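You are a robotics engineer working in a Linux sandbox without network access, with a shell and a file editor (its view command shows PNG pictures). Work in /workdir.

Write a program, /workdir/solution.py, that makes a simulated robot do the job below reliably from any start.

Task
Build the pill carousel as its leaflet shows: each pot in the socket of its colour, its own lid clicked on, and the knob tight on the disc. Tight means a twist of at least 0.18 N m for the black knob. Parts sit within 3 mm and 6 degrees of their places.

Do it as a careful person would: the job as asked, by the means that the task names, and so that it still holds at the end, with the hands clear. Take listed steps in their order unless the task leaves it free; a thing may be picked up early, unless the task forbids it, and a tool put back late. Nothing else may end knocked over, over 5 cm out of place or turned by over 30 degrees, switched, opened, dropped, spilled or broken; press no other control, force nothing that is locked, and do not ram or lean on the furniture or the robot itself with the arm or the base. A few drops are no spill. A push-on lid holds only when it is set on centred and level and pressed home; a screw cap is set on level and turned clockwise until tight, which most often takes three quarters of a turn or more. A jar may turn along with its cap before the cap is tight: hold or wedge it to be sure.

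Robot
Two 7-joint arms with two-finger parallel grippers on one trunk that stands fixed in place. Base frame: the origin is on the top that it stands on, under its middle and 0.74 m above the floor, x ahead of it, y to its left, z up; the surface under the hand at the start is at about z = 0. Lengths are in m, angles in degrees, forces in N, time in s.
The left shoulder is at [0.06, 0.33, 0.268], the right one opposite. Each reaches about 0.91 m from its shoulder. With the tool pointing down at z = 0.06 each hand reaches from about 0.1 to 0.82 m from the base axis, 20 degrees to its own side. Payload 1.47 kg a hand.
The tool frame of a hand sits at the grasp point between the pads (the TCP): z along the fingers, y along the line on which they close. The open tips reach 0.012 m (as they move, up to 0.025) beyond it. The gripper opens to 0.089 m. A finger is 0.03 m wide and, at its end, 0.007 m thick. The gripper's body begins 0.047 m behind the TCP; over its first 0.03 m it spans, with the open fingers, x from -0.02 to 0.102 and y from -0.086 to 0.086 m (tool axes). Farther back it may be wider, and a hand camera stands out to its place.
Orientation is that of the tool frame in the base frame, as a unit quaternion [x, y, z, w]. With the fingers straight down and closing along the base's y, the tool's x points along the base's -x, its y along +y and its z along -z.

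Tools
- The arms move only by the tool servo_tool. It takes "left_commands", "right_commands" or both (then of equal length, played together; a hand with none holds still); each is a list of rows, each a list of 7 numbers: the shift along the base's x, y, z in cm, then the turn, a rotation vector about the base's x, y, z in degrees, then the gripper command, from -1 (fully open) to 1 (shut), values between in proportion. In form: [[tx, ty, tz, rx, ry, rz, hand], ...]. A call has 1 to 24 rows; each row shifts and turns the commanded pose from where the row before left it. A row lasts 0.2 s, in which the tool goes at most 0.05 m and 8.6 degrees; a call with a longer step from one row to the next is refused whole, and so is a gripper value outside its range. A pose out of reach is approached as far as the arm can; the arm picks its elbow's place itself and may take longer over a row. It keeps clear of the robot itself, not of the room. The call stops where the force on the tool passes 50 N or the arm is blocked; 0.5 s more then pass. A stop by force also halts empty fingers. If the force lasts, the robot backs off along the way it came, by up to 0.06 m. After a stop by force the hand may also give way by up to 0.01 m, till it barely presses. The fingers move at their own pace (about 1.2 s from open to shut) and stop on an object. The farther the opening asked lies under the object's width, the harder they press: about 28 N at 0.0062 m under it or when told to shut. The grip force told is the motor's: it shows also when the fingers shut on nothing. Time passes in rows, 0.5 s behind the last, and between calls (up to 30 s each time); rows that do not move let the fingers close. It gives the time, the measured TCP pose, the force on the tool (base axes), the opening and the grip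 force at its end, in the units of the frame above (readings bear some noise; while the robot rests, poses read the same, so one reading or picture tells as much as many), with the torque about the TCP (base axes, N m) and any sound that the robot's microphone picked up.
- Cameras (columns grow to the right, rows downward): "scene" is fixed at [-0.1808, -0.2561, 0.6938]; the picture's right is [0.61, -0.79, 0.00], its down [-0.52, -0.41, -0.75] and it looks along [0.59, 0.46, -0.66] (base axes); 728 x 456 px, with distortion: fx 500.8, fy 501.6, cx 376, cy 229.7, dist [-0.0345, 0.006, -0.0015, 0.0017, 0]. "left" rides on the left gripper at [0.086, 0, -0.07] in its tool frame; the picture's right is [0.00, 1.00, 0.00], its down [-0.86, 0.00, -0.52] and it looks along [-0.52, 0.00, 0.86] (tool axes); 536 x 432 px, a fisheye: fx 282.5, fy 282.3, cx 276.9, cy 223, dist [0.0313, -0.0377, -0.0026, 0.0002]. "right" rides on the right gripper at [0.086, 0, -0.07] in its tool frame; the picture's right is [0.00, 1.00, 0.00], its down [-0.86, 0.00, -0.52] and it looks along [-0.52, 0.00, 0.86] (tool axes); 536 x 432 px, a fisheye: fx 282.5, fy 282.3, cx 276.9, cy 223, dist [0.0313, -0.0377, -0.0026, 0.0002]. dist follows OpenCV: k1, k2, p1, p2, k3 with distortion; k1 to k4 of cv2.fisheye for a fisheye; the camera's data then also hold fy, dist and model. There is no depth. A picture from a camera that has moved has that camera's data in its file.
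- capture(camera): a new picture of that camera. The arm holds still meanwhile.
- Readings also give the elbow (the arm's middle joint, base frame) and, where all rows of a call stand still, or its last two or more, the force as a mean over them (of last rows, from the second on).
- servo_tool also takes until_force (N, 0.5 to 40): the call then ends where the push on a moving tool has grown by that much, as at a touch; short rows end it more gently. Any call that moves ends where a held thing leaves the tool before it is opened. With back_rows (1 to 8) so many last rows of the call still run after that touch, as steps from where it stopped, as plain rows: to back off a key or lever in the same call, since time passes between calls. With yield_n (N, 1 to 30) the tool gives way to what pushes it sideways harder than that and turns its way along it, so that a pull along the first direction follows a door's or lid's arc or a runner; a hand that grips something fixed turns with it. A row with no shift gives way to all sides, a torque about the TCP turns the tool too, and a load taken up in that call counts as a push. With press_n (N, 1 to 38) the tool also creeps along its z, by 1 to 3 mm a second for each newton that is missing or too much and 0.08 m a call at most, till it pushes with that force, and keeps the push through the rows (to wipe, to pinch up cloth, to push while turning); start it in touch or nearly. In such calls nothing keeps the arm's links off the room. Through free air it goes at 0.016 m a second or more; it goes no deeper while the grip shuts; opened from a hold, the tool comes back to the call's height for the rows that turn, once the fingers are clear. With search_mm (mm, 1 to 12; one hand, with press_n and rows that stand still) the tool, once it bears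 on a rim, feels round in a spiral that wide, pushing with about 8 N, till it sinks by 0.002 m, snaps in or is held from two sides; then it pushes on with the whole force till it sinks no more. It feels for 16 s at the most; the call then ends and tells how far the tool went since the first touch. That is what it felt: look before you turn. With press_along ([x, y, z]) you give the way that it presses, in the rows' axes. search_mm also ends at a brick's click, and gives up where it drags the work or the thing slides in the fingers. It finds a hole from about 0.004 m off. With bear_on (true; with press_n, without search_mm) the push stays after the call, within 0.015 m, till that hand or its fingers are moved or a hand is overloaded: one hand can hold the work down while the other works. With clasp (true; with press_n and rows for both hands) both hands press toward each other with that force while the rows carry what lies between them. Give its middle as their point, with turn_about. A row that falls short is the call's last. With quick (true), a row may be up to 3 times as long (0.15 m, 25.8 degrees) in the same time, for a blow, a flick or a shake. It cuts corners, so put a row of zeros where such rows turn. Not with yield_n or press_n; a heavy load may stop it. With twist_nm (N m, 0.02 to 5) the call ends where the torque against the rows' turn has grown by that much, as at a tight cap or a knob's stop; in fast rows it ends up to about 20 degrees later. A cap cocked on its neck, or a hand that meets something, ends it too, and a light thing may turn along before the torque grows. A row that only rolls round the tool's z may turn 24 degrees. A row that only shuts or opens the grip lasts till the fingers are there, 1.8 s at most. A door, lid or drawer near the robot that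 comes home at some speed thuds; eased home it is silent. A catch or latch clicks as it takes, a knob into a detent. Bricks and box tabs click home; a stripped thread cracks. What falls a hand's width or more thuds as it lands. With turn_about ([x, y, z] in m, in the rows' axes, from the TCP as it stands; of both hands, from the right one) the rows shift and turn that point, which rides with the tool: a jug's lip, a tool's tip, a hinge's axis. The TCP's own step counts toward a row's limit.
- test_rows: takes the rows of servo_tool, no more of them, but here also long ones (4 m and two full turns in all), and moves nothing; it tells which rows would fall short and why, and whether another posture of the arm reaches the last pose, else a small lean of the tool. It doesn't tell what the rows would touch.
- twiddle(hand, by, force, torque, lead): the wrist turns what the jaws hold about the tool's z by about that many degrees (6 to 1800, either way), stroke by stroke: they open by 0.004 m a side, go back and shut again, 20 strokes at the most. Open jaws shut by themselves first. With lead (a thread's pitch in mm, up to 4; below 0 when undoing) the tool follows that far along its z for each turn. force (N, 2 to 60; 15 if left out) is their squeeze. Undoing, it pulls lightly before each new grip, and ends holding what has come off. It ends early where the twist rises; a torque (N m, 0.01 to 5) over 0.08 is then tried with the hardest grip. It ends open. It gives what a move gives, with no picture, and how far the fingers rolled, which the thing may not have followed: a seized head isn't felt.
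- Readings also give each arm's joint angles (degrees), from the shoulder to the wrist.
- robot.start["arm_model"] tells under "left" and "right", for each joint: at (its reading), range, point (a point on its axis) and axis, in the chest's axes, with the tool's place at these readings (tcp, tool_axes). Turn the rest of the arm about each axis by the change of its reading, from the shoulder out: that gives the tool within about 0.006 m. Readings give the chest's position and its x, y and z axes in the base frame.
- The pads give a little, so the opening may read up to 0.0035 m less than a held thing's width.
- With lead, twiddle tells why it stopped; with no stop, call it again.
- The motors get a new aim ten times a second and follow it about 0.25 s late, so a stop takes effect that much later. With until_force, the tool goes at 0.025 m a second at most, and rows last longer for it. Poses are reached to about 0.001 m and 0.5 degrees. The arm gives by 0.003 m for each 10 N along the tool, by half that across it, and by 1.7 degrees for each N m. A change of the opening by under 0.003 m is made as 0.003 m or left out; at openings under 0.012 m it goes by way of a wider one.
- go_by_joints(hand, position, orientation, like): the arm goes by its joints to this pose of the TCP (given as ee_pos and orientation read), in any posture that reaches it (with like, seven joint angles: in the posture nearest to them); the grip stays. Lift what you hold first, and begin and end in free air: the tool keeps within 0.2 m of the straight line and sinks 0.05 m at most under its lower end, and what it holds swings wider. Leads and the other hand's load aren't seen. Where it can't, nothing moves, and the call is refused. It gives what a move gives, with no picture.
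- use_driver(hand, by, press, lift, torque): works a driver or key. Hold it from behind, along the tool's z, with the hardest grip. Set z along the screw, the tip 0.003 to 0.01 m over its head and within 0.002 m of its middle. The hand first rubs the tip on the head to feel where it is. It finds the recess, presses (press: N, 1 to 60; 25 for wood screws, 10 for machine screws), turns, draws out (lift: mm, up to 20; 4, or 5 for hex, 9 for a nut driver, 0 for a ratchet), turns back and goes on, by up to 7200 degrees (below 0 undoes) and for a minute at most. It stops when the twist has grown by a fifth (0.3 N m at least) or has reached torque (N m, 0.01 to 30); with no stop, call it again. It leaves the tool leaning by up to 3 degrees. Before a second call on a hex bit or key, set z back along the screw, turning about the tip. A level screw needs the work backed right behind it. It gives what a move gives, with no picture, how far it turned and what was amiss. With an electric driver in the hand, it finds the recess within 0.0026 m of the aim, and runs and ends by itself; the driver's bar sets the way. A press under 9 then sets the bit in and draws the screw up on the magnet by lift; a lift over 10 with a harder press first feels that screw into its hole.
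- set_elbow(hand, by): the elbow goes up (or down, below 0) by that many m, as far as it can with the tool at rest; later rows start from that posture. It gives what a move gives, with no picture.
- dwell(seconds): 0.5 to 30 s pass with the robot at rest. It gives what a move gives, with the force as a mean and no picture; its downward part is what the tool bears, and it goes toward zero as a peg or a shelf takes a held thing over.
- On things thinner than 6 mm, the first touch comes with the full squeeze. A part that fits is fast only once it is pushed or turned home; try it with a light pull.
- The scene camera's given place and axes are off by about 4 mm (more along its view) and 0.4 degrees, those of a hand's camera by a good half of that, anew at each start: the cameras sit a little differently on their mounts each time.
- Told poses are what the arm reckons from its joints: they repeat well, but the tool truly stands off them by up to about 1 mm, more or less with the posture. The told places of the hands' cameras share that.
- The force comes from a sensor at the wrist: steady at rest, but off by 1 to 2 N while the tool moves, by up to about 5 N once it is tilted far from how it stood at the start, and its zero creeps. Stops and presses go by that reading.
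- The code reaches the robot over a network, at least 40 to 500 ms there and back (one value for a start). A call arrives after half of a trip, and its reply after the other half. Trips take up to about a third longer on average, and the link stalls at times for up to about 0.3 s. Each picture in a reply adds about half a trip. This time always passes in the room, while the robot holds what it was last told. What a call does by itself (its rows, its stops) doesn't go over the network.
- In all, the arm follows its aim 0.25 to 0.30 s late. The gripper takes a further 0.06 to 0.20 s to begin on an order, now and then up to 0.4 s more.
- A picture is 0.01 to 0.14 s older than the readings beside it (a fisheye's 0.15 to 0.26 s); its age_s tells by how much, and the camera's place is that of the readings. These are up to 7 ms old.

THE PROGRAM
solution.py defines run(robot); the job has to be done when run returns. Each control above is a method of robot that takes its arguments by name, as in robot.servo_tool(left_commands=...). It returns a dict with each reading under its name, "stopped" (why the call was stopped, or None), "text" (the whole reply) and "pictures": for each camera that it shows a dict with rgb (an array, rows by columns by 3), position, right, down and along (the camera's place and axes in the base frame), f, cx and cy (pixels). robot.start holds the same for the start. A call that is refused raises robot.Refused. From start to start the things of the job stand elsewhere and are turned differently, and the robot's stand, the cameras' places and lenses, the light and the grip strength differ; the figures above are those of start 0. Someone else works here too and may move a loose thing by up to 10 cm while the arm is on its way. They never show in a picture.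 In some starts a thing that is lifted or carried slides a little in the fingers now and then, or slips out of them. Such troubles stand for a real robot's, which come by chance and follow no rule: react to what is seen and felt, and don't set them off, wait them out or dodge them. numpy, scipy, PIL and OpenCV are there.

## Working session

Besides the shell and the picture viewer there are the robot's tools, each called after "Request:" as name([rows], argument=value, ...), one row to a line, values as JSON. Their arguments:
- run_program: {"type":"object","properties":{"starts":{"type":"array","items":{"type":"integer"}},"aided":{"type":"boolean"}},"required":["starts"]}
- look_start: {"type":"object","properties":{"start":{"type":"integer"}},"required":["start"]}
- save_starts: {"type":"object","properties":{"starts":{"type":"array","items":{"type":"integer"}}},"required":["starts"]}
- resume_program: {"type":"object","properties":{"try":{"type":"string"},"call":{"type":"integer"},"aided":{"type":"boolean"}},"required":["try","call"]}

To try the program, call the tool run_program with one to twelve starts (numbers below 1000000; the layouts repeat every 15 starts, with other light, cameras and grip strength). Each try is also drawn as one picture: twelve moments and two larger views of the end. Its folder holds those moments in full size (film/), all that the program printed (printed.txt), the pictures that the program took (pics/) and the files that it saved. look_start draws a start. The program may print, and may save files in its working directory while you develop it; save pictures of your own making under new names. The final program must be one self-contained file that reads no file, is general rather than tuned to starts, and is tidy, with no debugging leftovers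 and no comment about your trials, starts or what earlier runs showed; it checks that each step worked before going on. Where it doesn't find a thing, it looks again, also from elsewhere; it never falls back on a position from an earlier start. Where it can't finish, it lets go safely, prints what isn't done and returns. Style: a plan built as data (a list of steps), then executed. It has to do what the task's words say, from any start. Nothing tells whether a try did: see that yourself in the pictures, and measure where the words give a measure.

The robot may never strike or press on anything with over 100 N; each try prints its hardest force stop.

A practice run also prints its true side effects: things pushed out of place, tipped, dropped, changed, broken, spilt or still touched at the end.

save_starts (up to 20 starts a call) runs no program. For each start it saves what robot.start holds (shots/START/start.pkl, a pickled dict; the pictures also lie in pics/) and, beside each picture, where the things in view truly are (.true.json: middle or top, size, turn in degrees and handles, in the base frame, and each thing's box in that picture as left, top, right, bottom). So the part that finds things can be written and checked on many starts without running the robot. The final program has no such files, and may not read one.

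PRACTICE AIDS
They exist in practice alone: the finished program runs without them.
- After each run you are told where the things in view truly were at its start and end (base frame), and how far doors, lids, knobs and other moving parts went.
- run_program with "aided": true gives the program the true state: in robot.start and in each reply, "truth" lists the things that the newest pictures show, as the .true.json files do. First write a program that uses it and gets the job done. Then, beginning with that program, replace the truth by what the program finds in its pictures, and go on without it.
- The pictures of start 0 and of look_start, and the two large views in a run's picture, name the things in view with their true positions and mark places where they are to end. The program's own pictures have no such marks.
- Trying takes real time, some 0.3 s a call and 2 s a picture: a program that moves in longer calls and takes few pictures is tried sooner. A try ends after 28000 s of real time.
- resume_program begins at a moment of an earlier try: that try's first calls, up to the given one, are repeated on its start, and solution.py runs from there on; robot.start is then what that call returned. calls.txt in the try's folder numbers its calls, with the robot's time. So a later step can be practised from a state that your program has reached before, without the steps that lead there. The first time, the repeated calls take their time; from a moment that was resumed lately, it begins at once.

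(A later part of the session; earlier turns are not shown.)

```bash
cd /workdir && ls && wc -l src/*.py && cat mk.sh && cat src/10_head.py src/15_things.py
```

```text
__pycache__
dev
mk.sh
pics
runs
shots
solution.py
src
src_v1
src_v2
start0
v
  140 src/10_head.py
  257 src/15_things.py
  361 src/20_vision.py
  226 src/30_room.py
  183 src/40_arm.py
  667 src/50_skills.py
   85 src/60_plan.py
  103 src/90_dev.py
 2022 total
#!/bin/sh
cd /workdir; if [ "$1" = final ]; then cat src/[0-8]*.py > solution.py; else cat src/[0-8]*.py src/90_dev.py $1 > solution.py; fi; python3 -m py_compile solution.py && wc -l solution.py
"""Builds the pill carousel: pots into their sockets, lids clicked on, disc, knob.

The hand cameras find the parts and measure them, on the table and in the fingers,
by fitting their outlines.  The plan is a list of steps; each step checks its result
by touch, sound or sight and is tried again when that check fails.

Lengths are in m and angles in degrees.  A pose of a hand is the array
[x, y, z, heading, pitch]: heading is the compass direction of the hand's camera side,
and pitch raises that side by a turn about the line on which the fingers close.
"""
import contextlib
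import itertools
from dataclasses import dataclass, field, replace
from functools import cached_property, lru_cache

import cv2
import numpy as np
from scipy import ndimage, optimize
from scipy.spatial.transform import Rotation

# ---------------------------------------------------------------- the kit and the robot

HUES = {"red": 3, "orange": 24, "yellow": 47, "green": 114,
        "teal": 179, "blue": 223, "purple": 273}
COLOURS = list(HUES)  # clockwise round the carousel
KIT = [*itertools.product(("pot", "lid"), COLOURS), ("disc", "grey"), ("knob", "black")]


@dataclass(frozen=True)
class Shape:
    """A round part: its outline as circles (radius, height), how wide it is where it is
    gripped, and how high over its foot the fingertips then are."""
    outline: tuple
    height: float = 0.0
    grip_width: float = 0.0
    tip_height: float = 0.0

    @cached_property
    def radius(self):
        return max(r for r, _ in self.outline)

    @cached_property
    def points(self):
        circle = compass(np.arange(0.0, 360.0, 5.0))
        return np.vstack([np.c_[r * circle, np.full(len(circle), h)] for r, h in self.outline])


SHAPES = {
    "pot": Shape(((0.0175, 0.0), (0.0179, 0.0345), (0.0175, 0.036)), 0.036, 0.035, 0.0165),
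    "lid": Shape(((0.0211, 0.0), (0.0211, 0.0105), (0.0208, 0.0115)), 0.0115, 0.042, 0.002),
    "disc": Shape(((0.0559, 0.0), (0.056, 0.0045)), 0.0045, 0.024, 0.006),
    "knob": Shape(((0.0156, 0.0), (0.0162, 0.002), (0.0162, 0.019), (0.0145, 0.021)),
                  0.021, 0.0317, 0.003),
    "closed pot": Shape(((0.0175, 0.0), (0.0211, 0.0275), (0.0211, 0.038), (0.0208, 0.039)),
                        0.039, 0.042, 0.027),
    "pot mouth": Shape(((0.015, 0.036),)),
    "lid mouth": Shape(((0.019, 0.0),)),
    "knob mouth": Shape(((0.0045, 0.0),)),
    "ring": Shape(((0.02115, 0.0), (0.0214, 0.0125)), 0.0125),
    "plate": Shape(((0.1052, 0.012),), 0.012),
    "post": Shape(((0.009, 0.0), (0.009, 0.04), (0.004, 0.07)), 0.07, 0.018, 0.026),
}
PLATE_RADIUS, PLATE_TOP = 0.106, 0.012
SOCKET_CIRCLE = 0.066
RING_TOP, POT_TOP, LID_TOP, STUD_TOP = 0.024, 0.048, 0.052, 0.082
# Height of a part's foot where it first meets its place, and where it rests when set on.
ENTRY = {"pot": RING_TOP, "closed pot": RING_TOP, "lid": POT_TOP, "disc": STUD_TOP, "knob": STUD_TOP}
REST = {"pot": PLATE_TOP, "closed pot": PLATE_TOP, "lid": 0.0403, "disc": 0.0523, "knob": 0.0772}
HUB_HEIGHT, KNOB_HOME = 0.013, 0.0695
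THREAD_PITCH_MM = 1.25
TIGHT = 0.25  # N m; the task asks for at least 0.18

SHOULDERS = {"left": np.array([0.06, 0.33]), "right": np.array([0.06, -0.33])}
# The robot's own columns, flanges, plugs and camera pole as upright posts: x, y, radius, top.
FIXTURES = [post for x, y in SHOULDERS.values() for post in
            ((x, y, 0.048, 0.31), (x, y, 0.063, 0.014), (x - 0.07, y, 0.03, 0.06))] + [
    (0.0, 0.0, 0.05, 0.1), (0.042, 0.0, 0.036, 0.1), (-0.03, 0.0, 0.04, 1.0), (-0.09, 0.0, 0.04, 1.0)]
WORK_MIDDLE, WORK_RADIUS = np.array([0.25, 0.26]), 0.58  # the parts lie within this circle
CORNER = WORK_MIDDLE - WORK_RADIUS
CELL = 0.01  # of the map of the other things on the table
SMALL, TALLEST = 0.065, 0.28  # the heights that such a thing is taken to have at least and at most
OPEN = 0.089
NEAR, FAR = 0.2, 0.7  # easy reach from the shoulder with the fingers straight down
WRISTS = np.arange(-150.0, 151.0, 15.0)  # headings, counted from straight out from the shoulder
EASY_LEAN = 15.0  # fingers that point farther away from the shoulder make the elbow swing out
PITCHES = np.arange(-35.0, 61.0)
UP = np.array([0.0, 0.0, 1.0])


class Trouble(Exception):
    """A step did not go as meant."""


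class NoView(Trouble):
    """The camera cannot be brought to look at a place."""


class NoGrip(Trouble):
    """The fingers do not get round a part."""


def wrap(angle):
    return (angle + 180.0) % 360.0 - 180.0


def compass(angle):
    angle = np.radians(angle)
    return np.stack([np.cos(angle), np.sin(angle)], axis=-1)


def bearing(vector):
    return float(np.degrees(np.arctan2(vector[1], vector[0])))


def length(vector):
    return np.linalg.norm(vector, axis=-1)


def unit(vector):
    return vector / np.maximum(length(vector), 1e-12)[..., None]


def lean_to(axis):
    """The rotation vector that takes the upright to this axis."""
    return unit(np.cross(UP, axis) + [1e-9, 0.0, 0.0]) * np.arctan2(length(axis[:2]), axis[2])


def attitude(pose):
    """The tool's axes at a pose, or at each of many."""
    return Rotation.from_euler("ZXY", np.insert(pose[..., 3:], 1, 180.0, axis=-1), degrees=True)


def outward_lean(wrist, pitch):
    """By about what angle the fingers point away from the shoulder."""
    return pitch * np.cos(np.radians(wrist))


def shifted(pose, shift):
    return np.r_[pose[:3] + shift, pose[3:]]



# ---------------------------------------------------------------- the shapes of things

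@dataclass(eq=False)
class Part:
    """A round thing.  foot is the middle of its underside, or None while it is not found;
    lean is the rotation vector that takes it from upright to how it lies."""
    kind: str
    colour: str
    foot: np.ndarray = None
    lean: np.ndarray = field(default_factory=lambda: np.zeros(3))

    def __str__(self):
        return f"{self.colour} {self.kind}"

    @property
    def shape(self):
        return SHAPES[self.kind]

    @property
    def axes(self):
        return cv2.Rodrigues(self.lean)[0]

    @property
    def middle(self):
        return self.foot + self.axes[:, 2] * self.shape.height / 2

    @property
    def tilt(self):
        return float(np.degrees(np.arccos(np.clip(self.axes[2, 2], -1.0, 1.0))))

    @property
    def lying(self):
        return self.kind != "disc" and abs(self.tilt - 90.0) < 35.0

    @property
    def mouth(self):
        """The inner edge of its open end."""
        return replace(self, kind=f"{self.kind} mouth", colour="shade")

    def points(self):
        return self.foot + self.shape.points @ self.axes.T

    def features(self):
        return [self, self.mouth] if self.kind == "pot" else [self]

    def posed(self, middle, lean):
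        axis = cv2.Rodrigues(lean)[0][:, 2]
        return replace(self, foot=middle - axis * self.shape.height / 2, lean=lean)

    def moved(self, change):
        """A copy, shifted by change[:3] and turned by the rotation vector change[3:]."""
        turn = Rotation.from_rotvec(change[3:6]) * Rotation.from_rotvec(self.lean)
        return self.posed(self.middle + change[:3], turn.as_rotvec())

    def meets(self, starts, ends):
        """At what share of their way these straight lines enter it; 1 where they do not."""
        axes = self.axes
        (x, y, z), (dx, dy, dz) = ((starts - self.foot) @ axes).T, ((ends - starts) @ axes).T
        flat = dx * dx + dy * dy + 1e-12
        nearest = -(x * dx + y * dy) / flat
        half = np.sqrt(np.maximum(
            nearest ** 2 - (x * x + y * y - (self.shape.radius + 0.0007) ** 2) / flat, 0.0))
        bottom, top = -z / (dz + 1e-12), (self.shape.height - z) / (dz + 1e-12)
        enter = np.maximum(np.minimum(bottom, top), np.maximum(nearest - half, 0.0))
        leave = np.minimum(np.maximum(bottom, top), np.minimum(nearest + half, 1.0))
        return np.where(leave > enter, enter, 1.0)


@dataclass(frozen=True, eq=False)
class Base:
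    """The carousel's base: the middle of its underside and the direction of the red socket."""
    foot: np.ndarray
    turn: float

    def direction(self, colour):
        return self.turn - COLOURS.index(colour) * 360.0 / len(COLOURS)

    def socket(self, colour):
        return self.foot + np.r_[SOCKET_CIRCLE * compass(self.direction(colour)), PLATE_TOP]

    def rings(self):
        return [Part("ring", colour, self.socket(colour)) for colour in COLOURS]

    @property
    def plate(self):
        return Part("plate", "white", self.foot)

    @property
    def post(self):
        return Part("post", "white", self.foot + PLATE_TOP * UP)

    def features(self):
        return [*self.rings(), self.plate]

    def moved(self, change):
        return Base(self.foot + change[:3], self.turn + np.degrees(change[3]))


def finger_reach(opening):
    """How far the fingertips stand beyond the TCP; they swing on links as they open."""
    return np.sqrt(0.055 ** 2 - (opening / 2 - 0.009) ** 2) - 0.0295


@lru_cache(maxsize=None)
def hand_blocks(opening_mm):
    """The hand as blocks, each a cloud of points along its edges, in the tool's axes."""
    half, tip = opening_mm / 2000.0, finger_reach(opening_mm / 1000.0)
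    finger = [(tip, half, half + 0.007), (tip - 0.007, half, half + 0.007),
              (tip - 0.008, half, half + 0.012), (tip - 0.037, half, half + 0.013),
              (tip - 0.062, half + 0.003, half + 0.034), (-0.085, 0.015, 0.056 + 0.6 * half)]
    pairs = [[(z, -0.016, 0.016, side * inner, side * outer) for z, inner, outer in ends]
             for side in (-1, 1) for ends in zip(finger, finger[1:])]
    pairs += [[(-0.075, -0.0375, 0.0375, -0.05, 0.05), (-0.15, -0.0375, 0.0375, -0.05, 0.05)],
              [(-0.06, 0.07, 0.118, -0.02, 0.02), (-0.1, 0.04, 0.118, -0.02, 0.02)]]
    blocks = []
    for ends in pairs:
        corners = np.array([[(x0, y0, z), (x1, y0, z), (x1, y1, z), (x0, y1, z)]
                            for z, x0, x1, y0, y1 in ends])
        rims = np.linspace(corners, np.roll(corners, 1, axis=1), 4, endpoint=False)
        levels = 2 + int(abs(ends[0][0] - ends[1][0]) / 0.012)
        blocks.append(np.linspace(rims[:, 0], rims[:, 1], levels).reshape(-1, 3))
    wrist = Shape(tuple((0.046, z) for z in np.arange(-0.15, -0.29, -0.025)), 0.0)
    return blocks + [wrist.points[::5]]


@dataclass(frozen=True, eq=False)
class Hold:
    """How a part lies in the fingers: its foot and its axis, in the tool's axes."""
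    part: Part
    foot: np.ndarray
    axis: np.ndarray

    @classmethod
    def taking(cls, part, pose):
        """The hold that comes about when the fingers shut on a part and square it."""
        back = attitude(pose).inv()
        axis = back.apply(part.axes[:, 2])
        axis = unit(axis * ([0, 1, 0] if abs(axis[1]) > 0.7 else [1, 0, 1]))
        middle = back.apply(part.middle - pose[:3]) * [1, 0, 1]
        return cls(part, middle - axis * part.shape.height / 2, axis)

    def at(self, tool):
        return replace(self.part, foot=tool[0] + tool[1].apply(self.foot),
                       lean=lean_to(tool[1].apply(self.axis)))

    def points(self):
        return replace(self.part, foot=self.foot, lean=lean_to(self.axis)).points()[::4]

    @property
    def width(self):
        return self.part.shape.height if abs(self.axis[1]) > 0.7 else self.part.shape.grip_width

    @property
    def pitch(self):
        """The hand's pitch at which the part is upright."""
        return bearing([-self.axis[2], self.axis[0]])

    def tilt(self, pitch):
        upright = compass(pitch) @ [-self.axis[2], self.axis[0]]
        return np.degrees(np.arccos(np.clip(upright, -1.0, 1.0)))

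    @property
    def square(self):
        """Whether the part can be fitted from this hold."""
        return self.tilt(0.0) < 8.0 and abs(self.foot[0]) < 0.009

    def awkwardness(self, pitches):
        """How ill each pitch suits setting the part down: best is that it comes to stand,
        next that it comes to lie on its side, and it should touch before the fingertips do."""
        tilts, down = self.tilt(pitches), compass(pitches + 90.0).T
        tips = np.array([[x, finger_reach(self.width)] for x in (-0.016, 0.016)])
        fall = np.maximum((tips @ down).max(0) - (self.points()[:, ::2] @ down).max(0), 0.0)
        return abs(pitches) / 30.0 + 500.0 * fall + np.where(
            tilts < 33.0, tilts / 5.0, 10.0 + np.minimum(abs(tilts - 86.0) / 2.0, 20.0))

    def pose(self, foot, heading):
        """The hand's pose at which the part stands upright on that spot."""
        pose = np.r_[foot, heading, self.pitch]
        return shifted(pose, -attitude(pose).apply(self.foot))

    def landing(self, spot, heading, pitch):
        """The hand's pose at which the part, or else a fingertip, meets the table at a spot."""
        pose = np.r_[0.0, 0.0, 0.0, heading, pitch]
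        middle = self.at((pose[:3], attitude(pose))).middle
        return shifted(pose, spot - [*middle[:2], hand_points(pose, self.width, self)[:, 2].min()])


def hand_points(poses, opening, hold=None):
    """The points of a hand, its load and the wrist joint that may hang under a slanting hand,
    at each of an array of poses."""
    body = np.vstack(hand_blocks(round(opening * 1000)) + ([hold.points()] if hold else []))
    flat = poses.reshape(-1, 5)
    axes = attitude(flat).as_matrix()
    joint = -0.27 * axes[:, None, :, 2] - abs(axes[:, 2:, :1]) * np.c_[
        0.04 * compass(np.arange(0.0, 360.0, 45.0)), np.full(8, 0.12)]
    points = flat[:, None, :3] + np.hstack([body @ axes.transpose(0, 2, 1), joint])
    return points.reshape(*poses.shape[:-1], -1, 3)


def grasp_pose(part, heading, pitch, shallow=0, aside=0.0):
    """The hand's pose for a grip; slanting fingers take a low part with their lower corners.

    For want of room the grip may be shallow (by 1 or 2 grades) and aside of the middle."""
    shape, axis, middle = part.shape, part.axes[:, 2], part.middle
    turn = attitude(np.r_[part.foot, heading, pitch])
    up = UP if part.lying else axis * np.sign(axis[2])
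    slant = turn.apply([1.0, 0.0, 0.0]) @ up
    if not part.lying:
        tips = shape.tip_height if abs(slant) < 0.1 else min(shape.tip_height, 0.006)
        tips += shallow * 0.2 * shape.height
        lowest, spare = tips - shape.height / 2, 0.25 * max(shape.height - tips, 0.01)
    elif abs(turn.apply([0.0, 1.0, 0.0]) @ axis) > 0.7:  # by its faces
        lowest, spare = (-0.006, 0.004, shape.radius - 0.006)[shallow], 0.008
        middle = middle - axis * axis[2] * (lowest + shape.radius) / 2
    else:
        lowest, spare = ((-0.012, 0.008), (-0.006, 0.002), (-0.003, 0.001))[shallow]
    if abs(slant) >= 0.1:  # the fingers' corners are cut off
        lowest = min(lowest, (shape.radius - 0.003 if part.lying else shape.height / 2) - 0.0095)
    corner = min(0.015, spare / max(abs(slant), 1e-6))
    across = aside if abs(slant) < 0.1 else np.sign(slant) * (corner - 0.015)
    tip = turn.apply([across, 0.0, finger_reach(shape.grip_width)])
    return np.r_[middle + (lowest + corner * abs(slant)) * up - tip, heading, pitch]


def grasp_poses(part, swing, grade):
    """The poses in which to grip a part, with the fingers closing level across or along it;
    the higher the grade, the more makeshift ones are among them."""
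    axis, wrists = part.axes[:, 2], WRISTS
    if length(axis[:2]) > 0.15:
        turns = np.arange(0.0, 360.0, 90.0 if part.lying else 180.0)[:, None]
        skews = 7.0 * np.arange(-max(grade, 1), max(grade, 1) + 1) / length(axis[:2])
        wrists = wrap(bearing(axis) - swing + turns + skews)
    manners = [(shallow, 0.005 * aside) for shallow in range(grade + 1)
               for aside in range(-grade, grade + 1) if shallow + abs(aside) < 4]
    poses = []
    for heading in swing + wrists[abs(wrists) < 155.0]:
        own = np.clip(bearing([axis[2], -axis[:2] @ compass(heading)]), -30.0, 60.0).round()
        poses += [grasp_pose(part, heading, pitch, *manner) for manner in manners
                  for pitch in {own, 0, -15, -23, -30, 15, 30, 45, 60}]
    return np.unique(poses, axis=0)


def span(part, pose):
    """How wide the fingers must be open to pass a part on their way to a pose."""
    _, y, z = attitude(pose).inv().apply(part.points() - pose[:3]).T
    return 2.0 * abs(y[z < finger_reach(part.shape.grip_width)]).max(initial=0.0)


def backed(pose, by):
    """A pose drawn back along the fingers."""
    return shifted(pose, attitude(pose).apply([0.0, 0.0, -by]))


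def raised(pose, by=0.042):
    return shifted(pose, by * UP)
```

```bash
cd /workdir && cat src/50_skills.py | head -520
```

```text
# ---------------------------------------------------------------- getting about and looking

# Poses from which the table is looked over, as swing, radius, z, wrist and pitch.
FIRST_LOOKS = [(88, 0.30, 0.27, 90, 15), (58, 0.32, 0.27, 90, 15), (28, 0.32, 0.27, 90, 15),
               (-2, 0.32, 0.27, 90, 15), (-32, 0.34, 0.27, 90, 15), (-62, 0.36, 0.27, 90, 15),
               (-60, 0.42, 0.27, 20, 15), (-50, 0.38, 0.27, -50, 10)]
SECOND_LOOKS = [(-65, 0.33, 0.25, -60, 20), (-35, 0.34, 0.28, 0, 22), (0, 0.3, 0.25, -40, 5),
                (35, 0.34, 0.28, 0, 22), (70, 0.28, 0.25, -30, 10), (120, 0.26, 0.25, 30, 10)]
PARKED = {"left": (85, 0.38, 0.33), "right": (-15, 0.29, 0.33)}


class Scout:
    """Takes a hand about the work space, one arm at a time, and finds things with its camera."""

    def __init__(self, robot):
        readings = dict(robot.start)
        self.left, self.right = Arm(robot, "left", readings), Arm(robot, "right", readings)
        self.arm = self.right
        self.room = Room()
        self.hold = None
        self.tried = []  # poses from which the present piece of work has been tried
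        self.gauged = []  # places round which the heights of other things have been measured

    def use(self, arm):
        """Gives the work space to this arm."""
        if arm is not self.arm:
            self.park()
            self.arm = arm

    def park(self):
        wrist = np.clip(self.arm.to_polar(self.arm.pose)[3], -140.0, 140.0)
        if not self.travel(self.arm.polar(*PARKED[self.arm.name], wrist)):
            raise Trouble(f"the {self.arm.name} arm does not get out of the way")

    def lift(self, by):
        self.arm.follow([backed(self.arm.pose, by)], 0.02)

    def travel(self, goal):
        return self.approach([(0.0, [goal])]) is not None

    def go(self, route):
        """Follows a route; where it leads close by other things, slowly and feeling for them."""
        arm = self.arm
        poses = arm.paced(route, 0.01)
        tight = np.flatnonzero(self.room.gaps(poses, arm.opening, self.hold)[1] < 0.003)
        if len(tight):
            arm.follow([arm.pose, *poses[:tight[0]]])
            if arm.servo(arm.paced(poses[tight[0]:tight[-1] + 1], 0.003, 2.0), until_force=7.0):
                arm.trim()
                reached = length(poses[:, :3] - arm.pose[:3]).argmin()
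                arm.follow([poses[max(reached - 3, 0)]], 0.01)
                raise Trouble("something is in the hand's way")
            route = poses[tight[-1]:]
        arm.follow(route)

    def rank(self, arm, options, opening, beside=None, costs=0.0, wanted_wrist=None):
        """Orders ways of doing a piece of work, each a list of poses, by ease and by room."""
        options, tried = np.array(options), np.reshape(self.tried, (-1, 5))
        known, other = (gap.min(1) for gap in self.room.gaps(options, opening, beside=beside))
        wanted_wrist = arm.to_polar(arm.pose)[3] if wanted_wrist is None else wanted_wrist
        ranked = []
        for poses, gap, leeway, cost in zip(options, known, other, np.zeros(len(options)) + costs):
            _, radius, _, wrist, pitch = arm.to_polar(poses[-1])
            folded = min(arm.radius_at(backed(pose, 0.27)) for pose in poses)
            novelty = length((tried - poses[-1]) / [0.03, 0.03, 0.03, 45.0, 20.0])
            if gap > 0.0005 and folded > 0.165 and radius < FAR + 0.003 * abs(pitch):
                cost += (6.0 * max(1.0 - gap / 0.018, 0.0) ** 2
                         + 14.0 * max(1.0 - leeway / 0.022, 0.0) ** 2
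                         + 130.0 * max(NEAR + 0.02 - folded, 0.0)
                         + 3.0 * np.exp(-novelty ** 2).sum()
                         + abs(pitch) / 30.0 + max(outward_lean(wrist, pitch) - EASY_LEAN, 0.0) / 6.0
                         + abs(wrist - wanted_wrist) / 150.0 + (wrist / 250.0) ** 2)
                ranked.append((cost, poses))
        return sorted(ranked, key=lambda option: option[0])

    def ease_arm(self):
        """Takes the hand over open ground, and the arm there into its usual posture.  With the
        upper arm upright, as in these poses, that hardly moves the hand."""
        arm = self.arm
        wrist = np.clip(arm.to_polar(arm.pose)[3], -120.0, 120.0)
        poses = np.array([arm.polar(swing, 0.44, 0.15, wrist) for swing in range(-45, 91, 15)])
        costs = (0.02 * length(poses[:, :3] - arm.pose[:3]) + 0.1 * length(poses[:, :2] - WORK_MIDDLE)
                 - np.minimum(np.minimum(*self.room.gaps(poses, OPEN)), 0.07))
        pose = self.go_first([(costs[i], [poses[i]]) for i in costs.argsort()[:4]])
        if pose is None:
            arm.unwind(arm.polar(arm.swing_at(arm.pose), 0.3, 0.33, wrist))
        else:
            arm.unwind(arm.polar(arm.swing_at(pose), 0.4, 0.17, wrist))

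    def go_first(self, ranked):
        """Goes to the first pose of the best way that the arm can follow; gives its last."""
        for _, poses in ranked[:30]:
            route = self.room.route(self.arm, poses[0], self.hold)
            if self.arm.reaches([*route, *poses[1:]]):
                self.tried.append(poses[-1])
                self.go(route)
                return poses[-1]
        return None

    def approach(self, ranked):
        """The same; where the arm is wound up or finds no way, after easing its posture."""
        wound = abs(self.arm.read("joint angles")[2]) > (110.0 if self.hold else 75.0)
        pose = None if wound else self.go_first(ranked)
        if pose is None and ranked:
            self.ease_arm()
            pose = self.go_first(ranked)
        return pose

    def tour(self, looks):
        self.use(self.left)
        for look in looks:
            if self.travel(self.arm.polar(*look)):
                yield self.arm.look()

    def look_at(self, place, height, wrists=WRISTS[4:-4], short_of=0.02):
        """A picture of a place and its surroundings from above."""
        self.use(self.left)
        arm, options = self.arm, []
        for wrist in wrists:
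            spot = place[:2] - short_of * compass(arm.swing_at(place) + wrist)
            for nearer, z in itertools.product((0.0, 0.06), (height, height + 0.05, 0.32)):
                radius = np.clip(arm.radius_at(spot) - nearer, NEAR + 0.03, FAR - 0.1)
                options.append([arm.polar(arm.swing_at(spot), radius, z, wrist, 100 * (z - 0.14))])
        costs = np.resize([0.0, 1.0, 7.0, 1.5, 2.5, 7.5], len(options))
        if self.approach(self.rank(arm, options, arm.opening, costs=costs)) is None:
            raise NoView("there is no pose to look from")
        if not self.hold and arm.opening < OPEN:
            arm.grip(OPEN)
        return arm.look()

    def look_round(self, place):
        """Close pictures of a place from three sides."""
        side = np.copysign(100.0, self.left.to_polar(self.left.pose)[3])
        return [self.look_at(place, 0.14, WRISTS[abs(WRISTS - wrist) < 22])
                for wrist in (side, 0.0, -side)]

    def look_at_ends(self, part):
        """Slanting pictures of the two ends of a part that lies on its side."""
        for sign in (1.0, -1.0):
            wrist = bearing(sign * part.axes[:, 2]) - self.left.swing_at(part.middle)
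            with contextlib.suppress(NoView):
                yield self.look_at(part.middle, 0.14, WRISTS[abs(wrap(WRISTS - wrist)) < 32], -0.075)

    def gauge(self, place):
        """Measures how high the other things round a place are; tells whether that was new."""
        if any(length(place - other) < 0.06 for other in self.gauged):
            return False
        self.gauged.append(place)
        views = [self.look_at(place, 0.27, WRISTS[8:-8], 0.08)]
        pose = self.arm.pose
        for turn in (180.0, 90.0):
            self.arm.follow([shifted(pose, np.r_[0.033 * compass(pose[3] + turn), 0.0])])
            views.append(self.arm.look())
        self.room.chart(views[:1], skyline(views))
        return True

    def survey(self):
        """Finds the base and the parts, and with the base the true seat of the camera."""
        room = self.room
        views = list(self.tour(FIRST_LOOKS))
        if not room.identify(views):
            views += self.tour(SECOND_LOOKS)
            room.identify(views)
        if room.base is None:
            raise Trouble("the base is nowhere to be seen")
        room.chart(views)
        self.gauge(room.base.foot)
        close = self.look_round(room.base.foot)
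        base = find_base(close) or room.base
        change, share = fit(close, lambda c: base.moved(c).features(),
                            [0.005, 0.005, 0.0, 0.05] + [0.0025] * 3 + [0.005] * 3,
                            [base.post], (9, 6, 4, 2.5, 2), np.zeros(6))
        room.set_base(base.moved(change))
        if share < 0.8:
            raise Trouble("the pictures of the base do not agree")
        self.left.mount = change[4:]

    def search(self, part, near):
        """Finds a part that is not where or how it was thought to be: round a place, then
        all over the table."""
        room, studied = self.room, []
        room.remove(part)
        for view in itertools.chain([self.look_at(near, 0.22)],
                                    self.tour(SECOND_LOOKS + FIRST_LOOKS)):
            for place in [*room.traces(part, view), np.r_[near[:2], 0.02]]:
                if all(length(place[:2] - other[:2]) > 0.025 for other in studied):
                    studied.append(place)
                    with contextlib.suppress(NoView):
                        if self.study(part, place):
                            return
        raise Trouble(f"the {part} is nowhere to be seen")

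    def study(self, part, place):
        """Looks closely for a part at a place, however it lies; tells whether it is there."""
        room, views = self.room, self.look_round(place)
        if length(place - room.base.foot) < PLATE_RADIUS + 0.03:
            self.measure_base(views)
        seen, share = room.examine(part, views, place)
        if share < 0.6 or room.foreign(seen):
            return False
        if seen.lying:
            seen = right_way_round(list(self.look_at_ends(seen)) or views, seen, room.things())
        part.foot, part.lean = seen.foot, seen.lean
        if abs(seen.axes[2, 2]) > 0.97 and seen.middle[2] < part.shape.height / 2 + 0.002:
            part.lean = lean_to(np.sign(seen.axes[2, 2]) * UP)
            part.foot = np.r_[seen.middle[:2], part.shape.height * (seen.tilt > 90.0)]
        if room.in_place(seen):
            room.fit(part)
        return True

    def measure(self, part, view):
        """By how much a part stands off where it was thought to; None if it is not there."""
        others = [other for other in self.room.things() if other is not part]
        others += [self.hold.at(self.arm.measured())] if self.hold else []
        change, share = fit([view], lambda c: [part.moved(c)], [0.005, 0.005, 0.0007, 0, 0, 0],
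                            others, (12, 7, 4, 2.5, 2))
        enough = 0.6 if part.kind == "pot" else 0.45  # glare may hide the edge of a flat top
        return change[:3] * [1, 1, 0] if share > enough else None

    def measure_base(self, views):
        """Corrects the base's place by its outlines; tells whether it was found."""
        room = self.room
        before, held = room.base, [self.hold.at(self.arm.measured())] if self.hold else []
        for afresh in (False, True):
            base = (find_base(views) or before) if afresh else before
            room.set_base(base)
            change, share = fit(views, lambda c: base.moved(c).features(),
                                [0.004, 0.004, 0.001, 0.04],
                                [base.post, *room.fitted, *room.loose(), *held], (9, 5, 3, 2))
            if share > 0.65:
                room.set_base(base.moved(change))
                return True
        room.set_base(before)
        return False

    def look_at_base(self):
        for height, wrists in ((0.15, WRISTS[4:-4]), (0.24, WRISTS[4:9]), (0.24, WRISTS[-9:-4])):
            if self.measure_base([self.look_at(self.room.base.foot, height, wrists)]):
                return
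        raise Trouble("the base is not to be seen")

    def measure_hold(self, view):
        """Corrects how the held part lies in the fingers by its outline; tells if that showed."""
        if not self.arm.holds(self.hold.width):
            raise Trouble(f"the {self.hold.part} has left the fingers")
        tool, fits = self.arm.measured(), []
        axes = np.kron(np.eye(2), tool[1].as_matrix())
        for slide, tip in itertools.product((0.0, 0.005, 0.01), (0.0, -0.25, 0.25)):
            guess = self.hold.at(tool).moved(axes @ [0.0, 0.0, slide, 0.0, tip, 0.0])
            change, share = fit([view], lambda c: [guess.moved(axes @ c)],
                                [0.002, 0.002, 0.002, 0.0, 0.06, 0.0], (), (10, 6, 3, 2, 2))
            fits.append((share, guess.moved(axes @ change)))
            if share > 0.8:
                break
        share, seen = max(fits, key=lambda pair: pair[0])
        if share < 0.55:
            return False
        if seen.tilt < 3.0:
            level = replace(seen, lean=np.zeros(3))
            change, _ = fit([view], lambda c: [level.moved(c)], [0.002] * 3 + [0] * 3, (), (3, 2))
            seen = level.moved(change)
        back = tool[1].inv()
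        self.hold = Hold(self.hold.part, back.apply(seen.foot - tool[0]), back.apply(seen.axes[:, 2]))
        return True


# ---------------------------------------------------------------- taking and leaving things

class Handler(Scout):
    """Picks parts up, however they lie, and sets them down."""

    def grips(self, part, later_wrist):
        """The ways to grip a loose part, as arm, opening and ranked poses; the best first."""
        widths, choices = [part.shape.grip_width] + [part.shape.height] * part.lying, []
        for arm, (grade, play), width in itertools.product(
                (self.left, self.right), enumerate((0.022, 0.01, 0.006)), widths):
            toll = 7.0 * (arm is self.right) + 4.0 * grade
            if any(ranked[0][0] < toll + 2.0 for _, _, ranked in choices):
                continue
            options, costs = [], []
            for pose in grasp_poses(part, arm.swing_at(part.foot), grade):
                hold = Hold.taking(part, pose)
                if hold.width == width and span(part, pose) < width + play - 0.004:
                    options.append([backed(pose, 0.055), backed(pose, 0.025), raised(pose), pose])
                    costs.append(toll + 100.0 * abs(hold.foot[0]) if hold.square
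                                 else toll + 3.0 + hold.awkwardness(PITCHES).min())
            ranked = options and self.rank(arm, options, width + play, part.middle, costs, later_wrist)
            choices += [(arm, width + play, ranked)] * bool(ranked)
        return sorted(choices, key=lambda choice: choice[2][0][0])

    def reach_for(self, part, later_wrist):
        """Brings an open hand over a loose part; gives the pose in which to grip it."""
        swing = self.left.swing_at(part.foot)
        above = np.array([np.r_[part.middle + 0.02 * UP, swing + wrist, 0.0] for wrist in WRISTS])
        if np.mean(self.room.gaps(above, OPEN)[1] < 0.015) > 0.7:
            self.gauge(part.middle)
        for arm, opening, ranked in self.grips(part, later_wrist):
            self.use(arm)
            arm.opening = opening
            pose = self.approach(ranked)
            if pose is not None:
                return pose
        raise NoGrip(f"no hand gets at the {part}")

    def pick(self, part, later_wrist):
        """Takes a loose part up."""
        for _ in range(3):
            pose = self.reach_for(part, later_wrist)
            shift = self.measure(part, self.arm.look())
            if shift is not None:
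                part.foot, pose = part.foot + shift, shifted(pose, shift)
                if not self.arm.reaches([backed(pose, 0.05), backed(pose, -0.002), raised(pose)]):
                    continue
                if self.grasp(part, pose):
                    self.room.remove(part)
                    return self.arm.follow([raised(pose)], 0.02)
            self.search(part, part.middle)
        raise NoGrip(f"the {part} could not be gripped")

    def grasp(self, part, pose):
        """Goes down round a part and shuts the fingers; tells whether they hold it."""
        arm, hold, opening = self.arm, Hold.taking(part, pose), self.arm.opening
        start = backed(pose, length(arm.pose[:3] - pose[:3]))
        if not arm.feel(backed(start, -0.005), pose, 6.0, 0.004):
            if arm.shut_on(hold.width):
                self.hold = hold
                return True
            arm.grip(opening)
        arm.follow([start], 0.02)
        return False

    def release(self, rise):
        width, self.hold = self.hold.width, None
        self.arm.grip(width + 0.01)
        self.lift(rise)

    def lower(self, goal, above):
        """Feels the held part down to a pose; gives how far above that it came to rest."""
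        arm = self.arm
        arm.follow([raised(goal, arm.pose[2] - goal[2])] * 2
                   + [raised(goal, above + 0.003)], 0.02)
        arm.feel(raised(goal, above), raised(goal, -0.005))
        if not arm.holds(self.hold.width):
            raise Trouble(f"the {self.hold.part} has left the fingers")
        return arm.height - goal[2]

    def tip_over(self):
        """Draws a lid that stands on its edge along the table, so that it turns in the fingers
        and will fall mouth down."""
        arm = self.arm
        way = -0.02 * unit(self.hold.at(arm.measured()).axes[:, 2] * [1, 1, 0])
        arm.servo(arm.paced([arm.pose, arm.pose, shifted(arm.pose, way)], 0.002),
                  press_n=10.0, press_along=[0.0, 0.0, -1.0])
        arm.trim()

    def set_down(self, doubtful=False):
        """Puts the held part on a free spot in easy reach: upright if the wrist can turn it
        that far, else on its side.  Where it is in doubt how the part lies, it looks."""
        arm, hold, part = self.arm, self.hold, self.hold.part
        pitches = sorted({min(PITCHES[abs(PITCHES) <= most], key=hold.awkwardness)
                          for most in (20.0, 45.0, 60.0)})
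        costs = np.tile(hold.awkwardness(np.array(pitches)), len(WRISTS))
        for spot in self.room.free_spots(part, arm.pose, arm):
            goals = [hold.landing(spot, arm.swing_at(spot) + wrist, pitch)
                     for wrist in WRISTS for pitch in pitches]
            options = [[raised(goal, 0.05), backed(goal, 0.055), goal] for goal in goals]
            goal = self.approach(self.rank(arm, options, hold.width + 0.01, costs=costs))
            if goal is None:
                continue
            if self.lower(goal, 0.042) < 0.01:
                if part.kind == "lid" and 60.0 < hold.tilt(goal[4]) < 110.0 and not hold.axis[1]:
                    self.tip_over()
                part.foot, part.lean = spot, np.zeros(3)
                self.release(0.055)
                if doubtful or hold.tilt(goal[4]) > 10.0:
                    self.search(part, spot)
                return
            arm.follow([raised(goal, 0.06)], 0.02)
        raise Trouble(f"there is no place to set the {part} down")

    def take(self, part, later_wrist):
        """Gets a part into the left hand, upright between fingers that point straight down."""
        for _ in range(5):
            self.pick(part, later_wrist)
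            if self.arm is self.left and self.hold.square:
                return
            self.set_down()
        raise Trouble(f"the {part} could not be taken from above")

    def recover(self):
        """After trouble: gets the hand clear and empty, and finds what has fallen from it."""
        arm, hold = self.arm, self.hold
        arm.trim()
        push = np.array(arm.read("contact_force"))
        if length(push) > 10.0:
            arm.follow([shifted(arm.pose, 0.015 * unit(push))], 0.01)
        if not (hold and arm.shut_on(hold.width)):
            self.hold = None
            arm.grip(min(max(arm.read("gripper_width"), hold.width if hold else 0.0) + 0.008, OPEN))
        if hand_points(arm.pose, arm.opening, self.hold)[:, 2].min() < STUD_TOP:
            ways_out = (backed(arm.pose, 0.03), raised(arm.pose, 0.03), arm.pose)
            arm.follow([next((way for way in ways_out if arm.reaches([way])), arm.pose)], 0.02)
        if self.hold:
            self.set_down(doubtful=True)
        elif hold:
            self.search(hold.part, arm.pose[:3])

    def let_go(self):
        """Puts whatever is still in the fingers down on what lies beneath it."""
        arm = self.arm
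        arm.trim()
        if arm.gripping:
            arm.feel(arm.pose, raised(arm.pose, -arm.height))
            arm.grip(min(arm.read("gripper_width") + 0.01, OPEN))
            self.hold = None
            self.lift(0.05)


# ---------------------------------------------------------------- building

# How far the hand stands off a part's place so that the camera sees both it and the part.
STAND_OFF = {"pot": 0.003, "closed pot": 0.012, "lid": 0.027, "disc": 0.1, "knob": 0.085}
PRESSING_GAP = 0.015  # between fingertips that press or feel


class Builder(Handler):
    """What the robot can do to the kit.  Each skill checks its result or raises Trouble."""

    def __init__(self, robot):
        super().__init__(robot)
        self.base_shift, self.base_turn = np.zeros(3), 0.0  # how far the robot has moved it

    def move_base(self, shift, turn):
        """Takes the base by its post and shifts and turns it, just off the table."""
        arm, room = self.left, self.room
        self.look_at_base()
        arm.opening = 0.034
        before, post = room.base, room.base.post
        grips = [grasp_pose(post, arm.swing_at(post.foot) + wrist - turn / 2, pitch)
                 for wrist in WRISTS[abs(WRISTS) <= 135.0 - abs(turn) / 2] for pitch in (0.0, -8.0)]
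        change = np.r_[shift, turn, 0.0]
        sweeps = np.linspace(grips, grips + change, 7)
        costs = abs(sweeps[0, :, 4]) - 500.0 * np.minimum(room.gaps(sweeps, 0.022)[1].min(0), 0.02)
        ranked = self.rank(arm, [[backed(pose, 0.06), pose] for pose in grips], arm.opening,
                           post.foot, costs, -turn / 2)
        pose = self.approach([(cost, [over, pose, pose + change, pose])
                              for cost, (over, pose) in ranked])
        if pose is None or not self.grasp(post, pose):
            raise Trouble("the base could not be taken by its post")
        self.hold, goal = None, pose + change
        try:
            arm.follow([raised(pose, 0.004)] * 2 + [raised(goal, 0.004)] * 2 + [goal],
                       0.01)
        finally:
            arm.grip(0.034)
            self.lift(0.06)
            room.set_base(before.moved(np.r_[shift, np.radians(turn)]))
            self.look_at_base()
            self.base_shift += room.base.foot - before.foot
            self.base_turn += wrap(room.base.turn - before.turn)

    def bring_in_reach(self, part):
        """Where the base stands close to the left shoulder, eases it out a little and turns
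        a part's place away from the shoulder."""
        arm, room = self.left, self.room
        for _ in range(4):
            if arm.radius_at(room.place(part)) >= NEAR - 0.005:
                return
            middle, swing = room.base.foot, arm.swing_at(room.base.foot)
            shifts = [np.r_[size * compass(swing + angle), 0.0] - self.base_shift
                      for size in (0.015, 0.03, 0.044) for angle in range(-60, 61, 15)]
            shifts = [shift for shift in shifts if room.base_room(middle + shift) > 0.008]
            shift = max([np.zeros(3), *shifts], key=lambda s: min(arm.radius_at(middle + s), 0.275)
                        - 0.1 * length(s))
            turn = 0.0
            if arm.radius_at(room.place(part) + shift) < NEAR and length(shift) < 0.01:
                waiting = [room.base.direction(other.colour) for other in room.parts.values()
                           if other.kind == part.kind and other not in room.fitted
                           and other.colour in HUES and arm.radius_at(room.place(other)) < NEAR]
                if not waiting:
                    return
                turn = min(np.arange(-175.0, 176.0, 5.0), key=lambda t: abs(t) + 10.0 * max(
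                    abs(wrap(np.array(waiting) + t - swing)).max() - 100.0, 0.0))
            self.move_base(shift, turn)

    def turn_base_back(self):
        for _ in range(3):
            if abs(wrap(self.base_turn)) < 8.0:
                return
            self.move_base(np.zeros(3), -wrap(self.base_turn))
        raise Trouble("the base does not turn back")

    def ways_in(self, hold):
        """Ways to bring a held part to its place, best first: poses to look, to go in, to rest."""
        kind, place = hold.part.kind, self.room.place(hold.part)
        rise = ENTRY[kind] - place[2] + 0.021
        goals = [hold.pose(place, self.left.swing_at(place) + wrist) for wrist in WRISTS]
        options = [[shifted(goal, np.r_[-STAND_OFF[kind] * compass(goal[3]), rise]),
                    raised(goal, rise), goal] for goal in goals]
        return self.rank(self.left, options, hold.width + 0.01, place)

    def aim(self, part):
        """Carries the held part to its place and measures both; gives the pose that seats it."""
        arm, room = self.arm, self.room
        for _ in range(4):
            place = room.place(part)
            goal = self.approach(self.ways_in(self.hold))
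            if goal is None:
                raise Trouble(f"the place of the {part} is out of reach")
            view = arm.look()
            if not self.measure_hold(view):
                continue
            if not self.hold.square:
                raise Trouble(f"the {part} has slid in the fingers")
            if not self.measure_base([view]):
                self.look_at_base()
            elif length(room.place(part) - place) < 0.008:
                pot = room.parts.get(("pot", part.colour))
```

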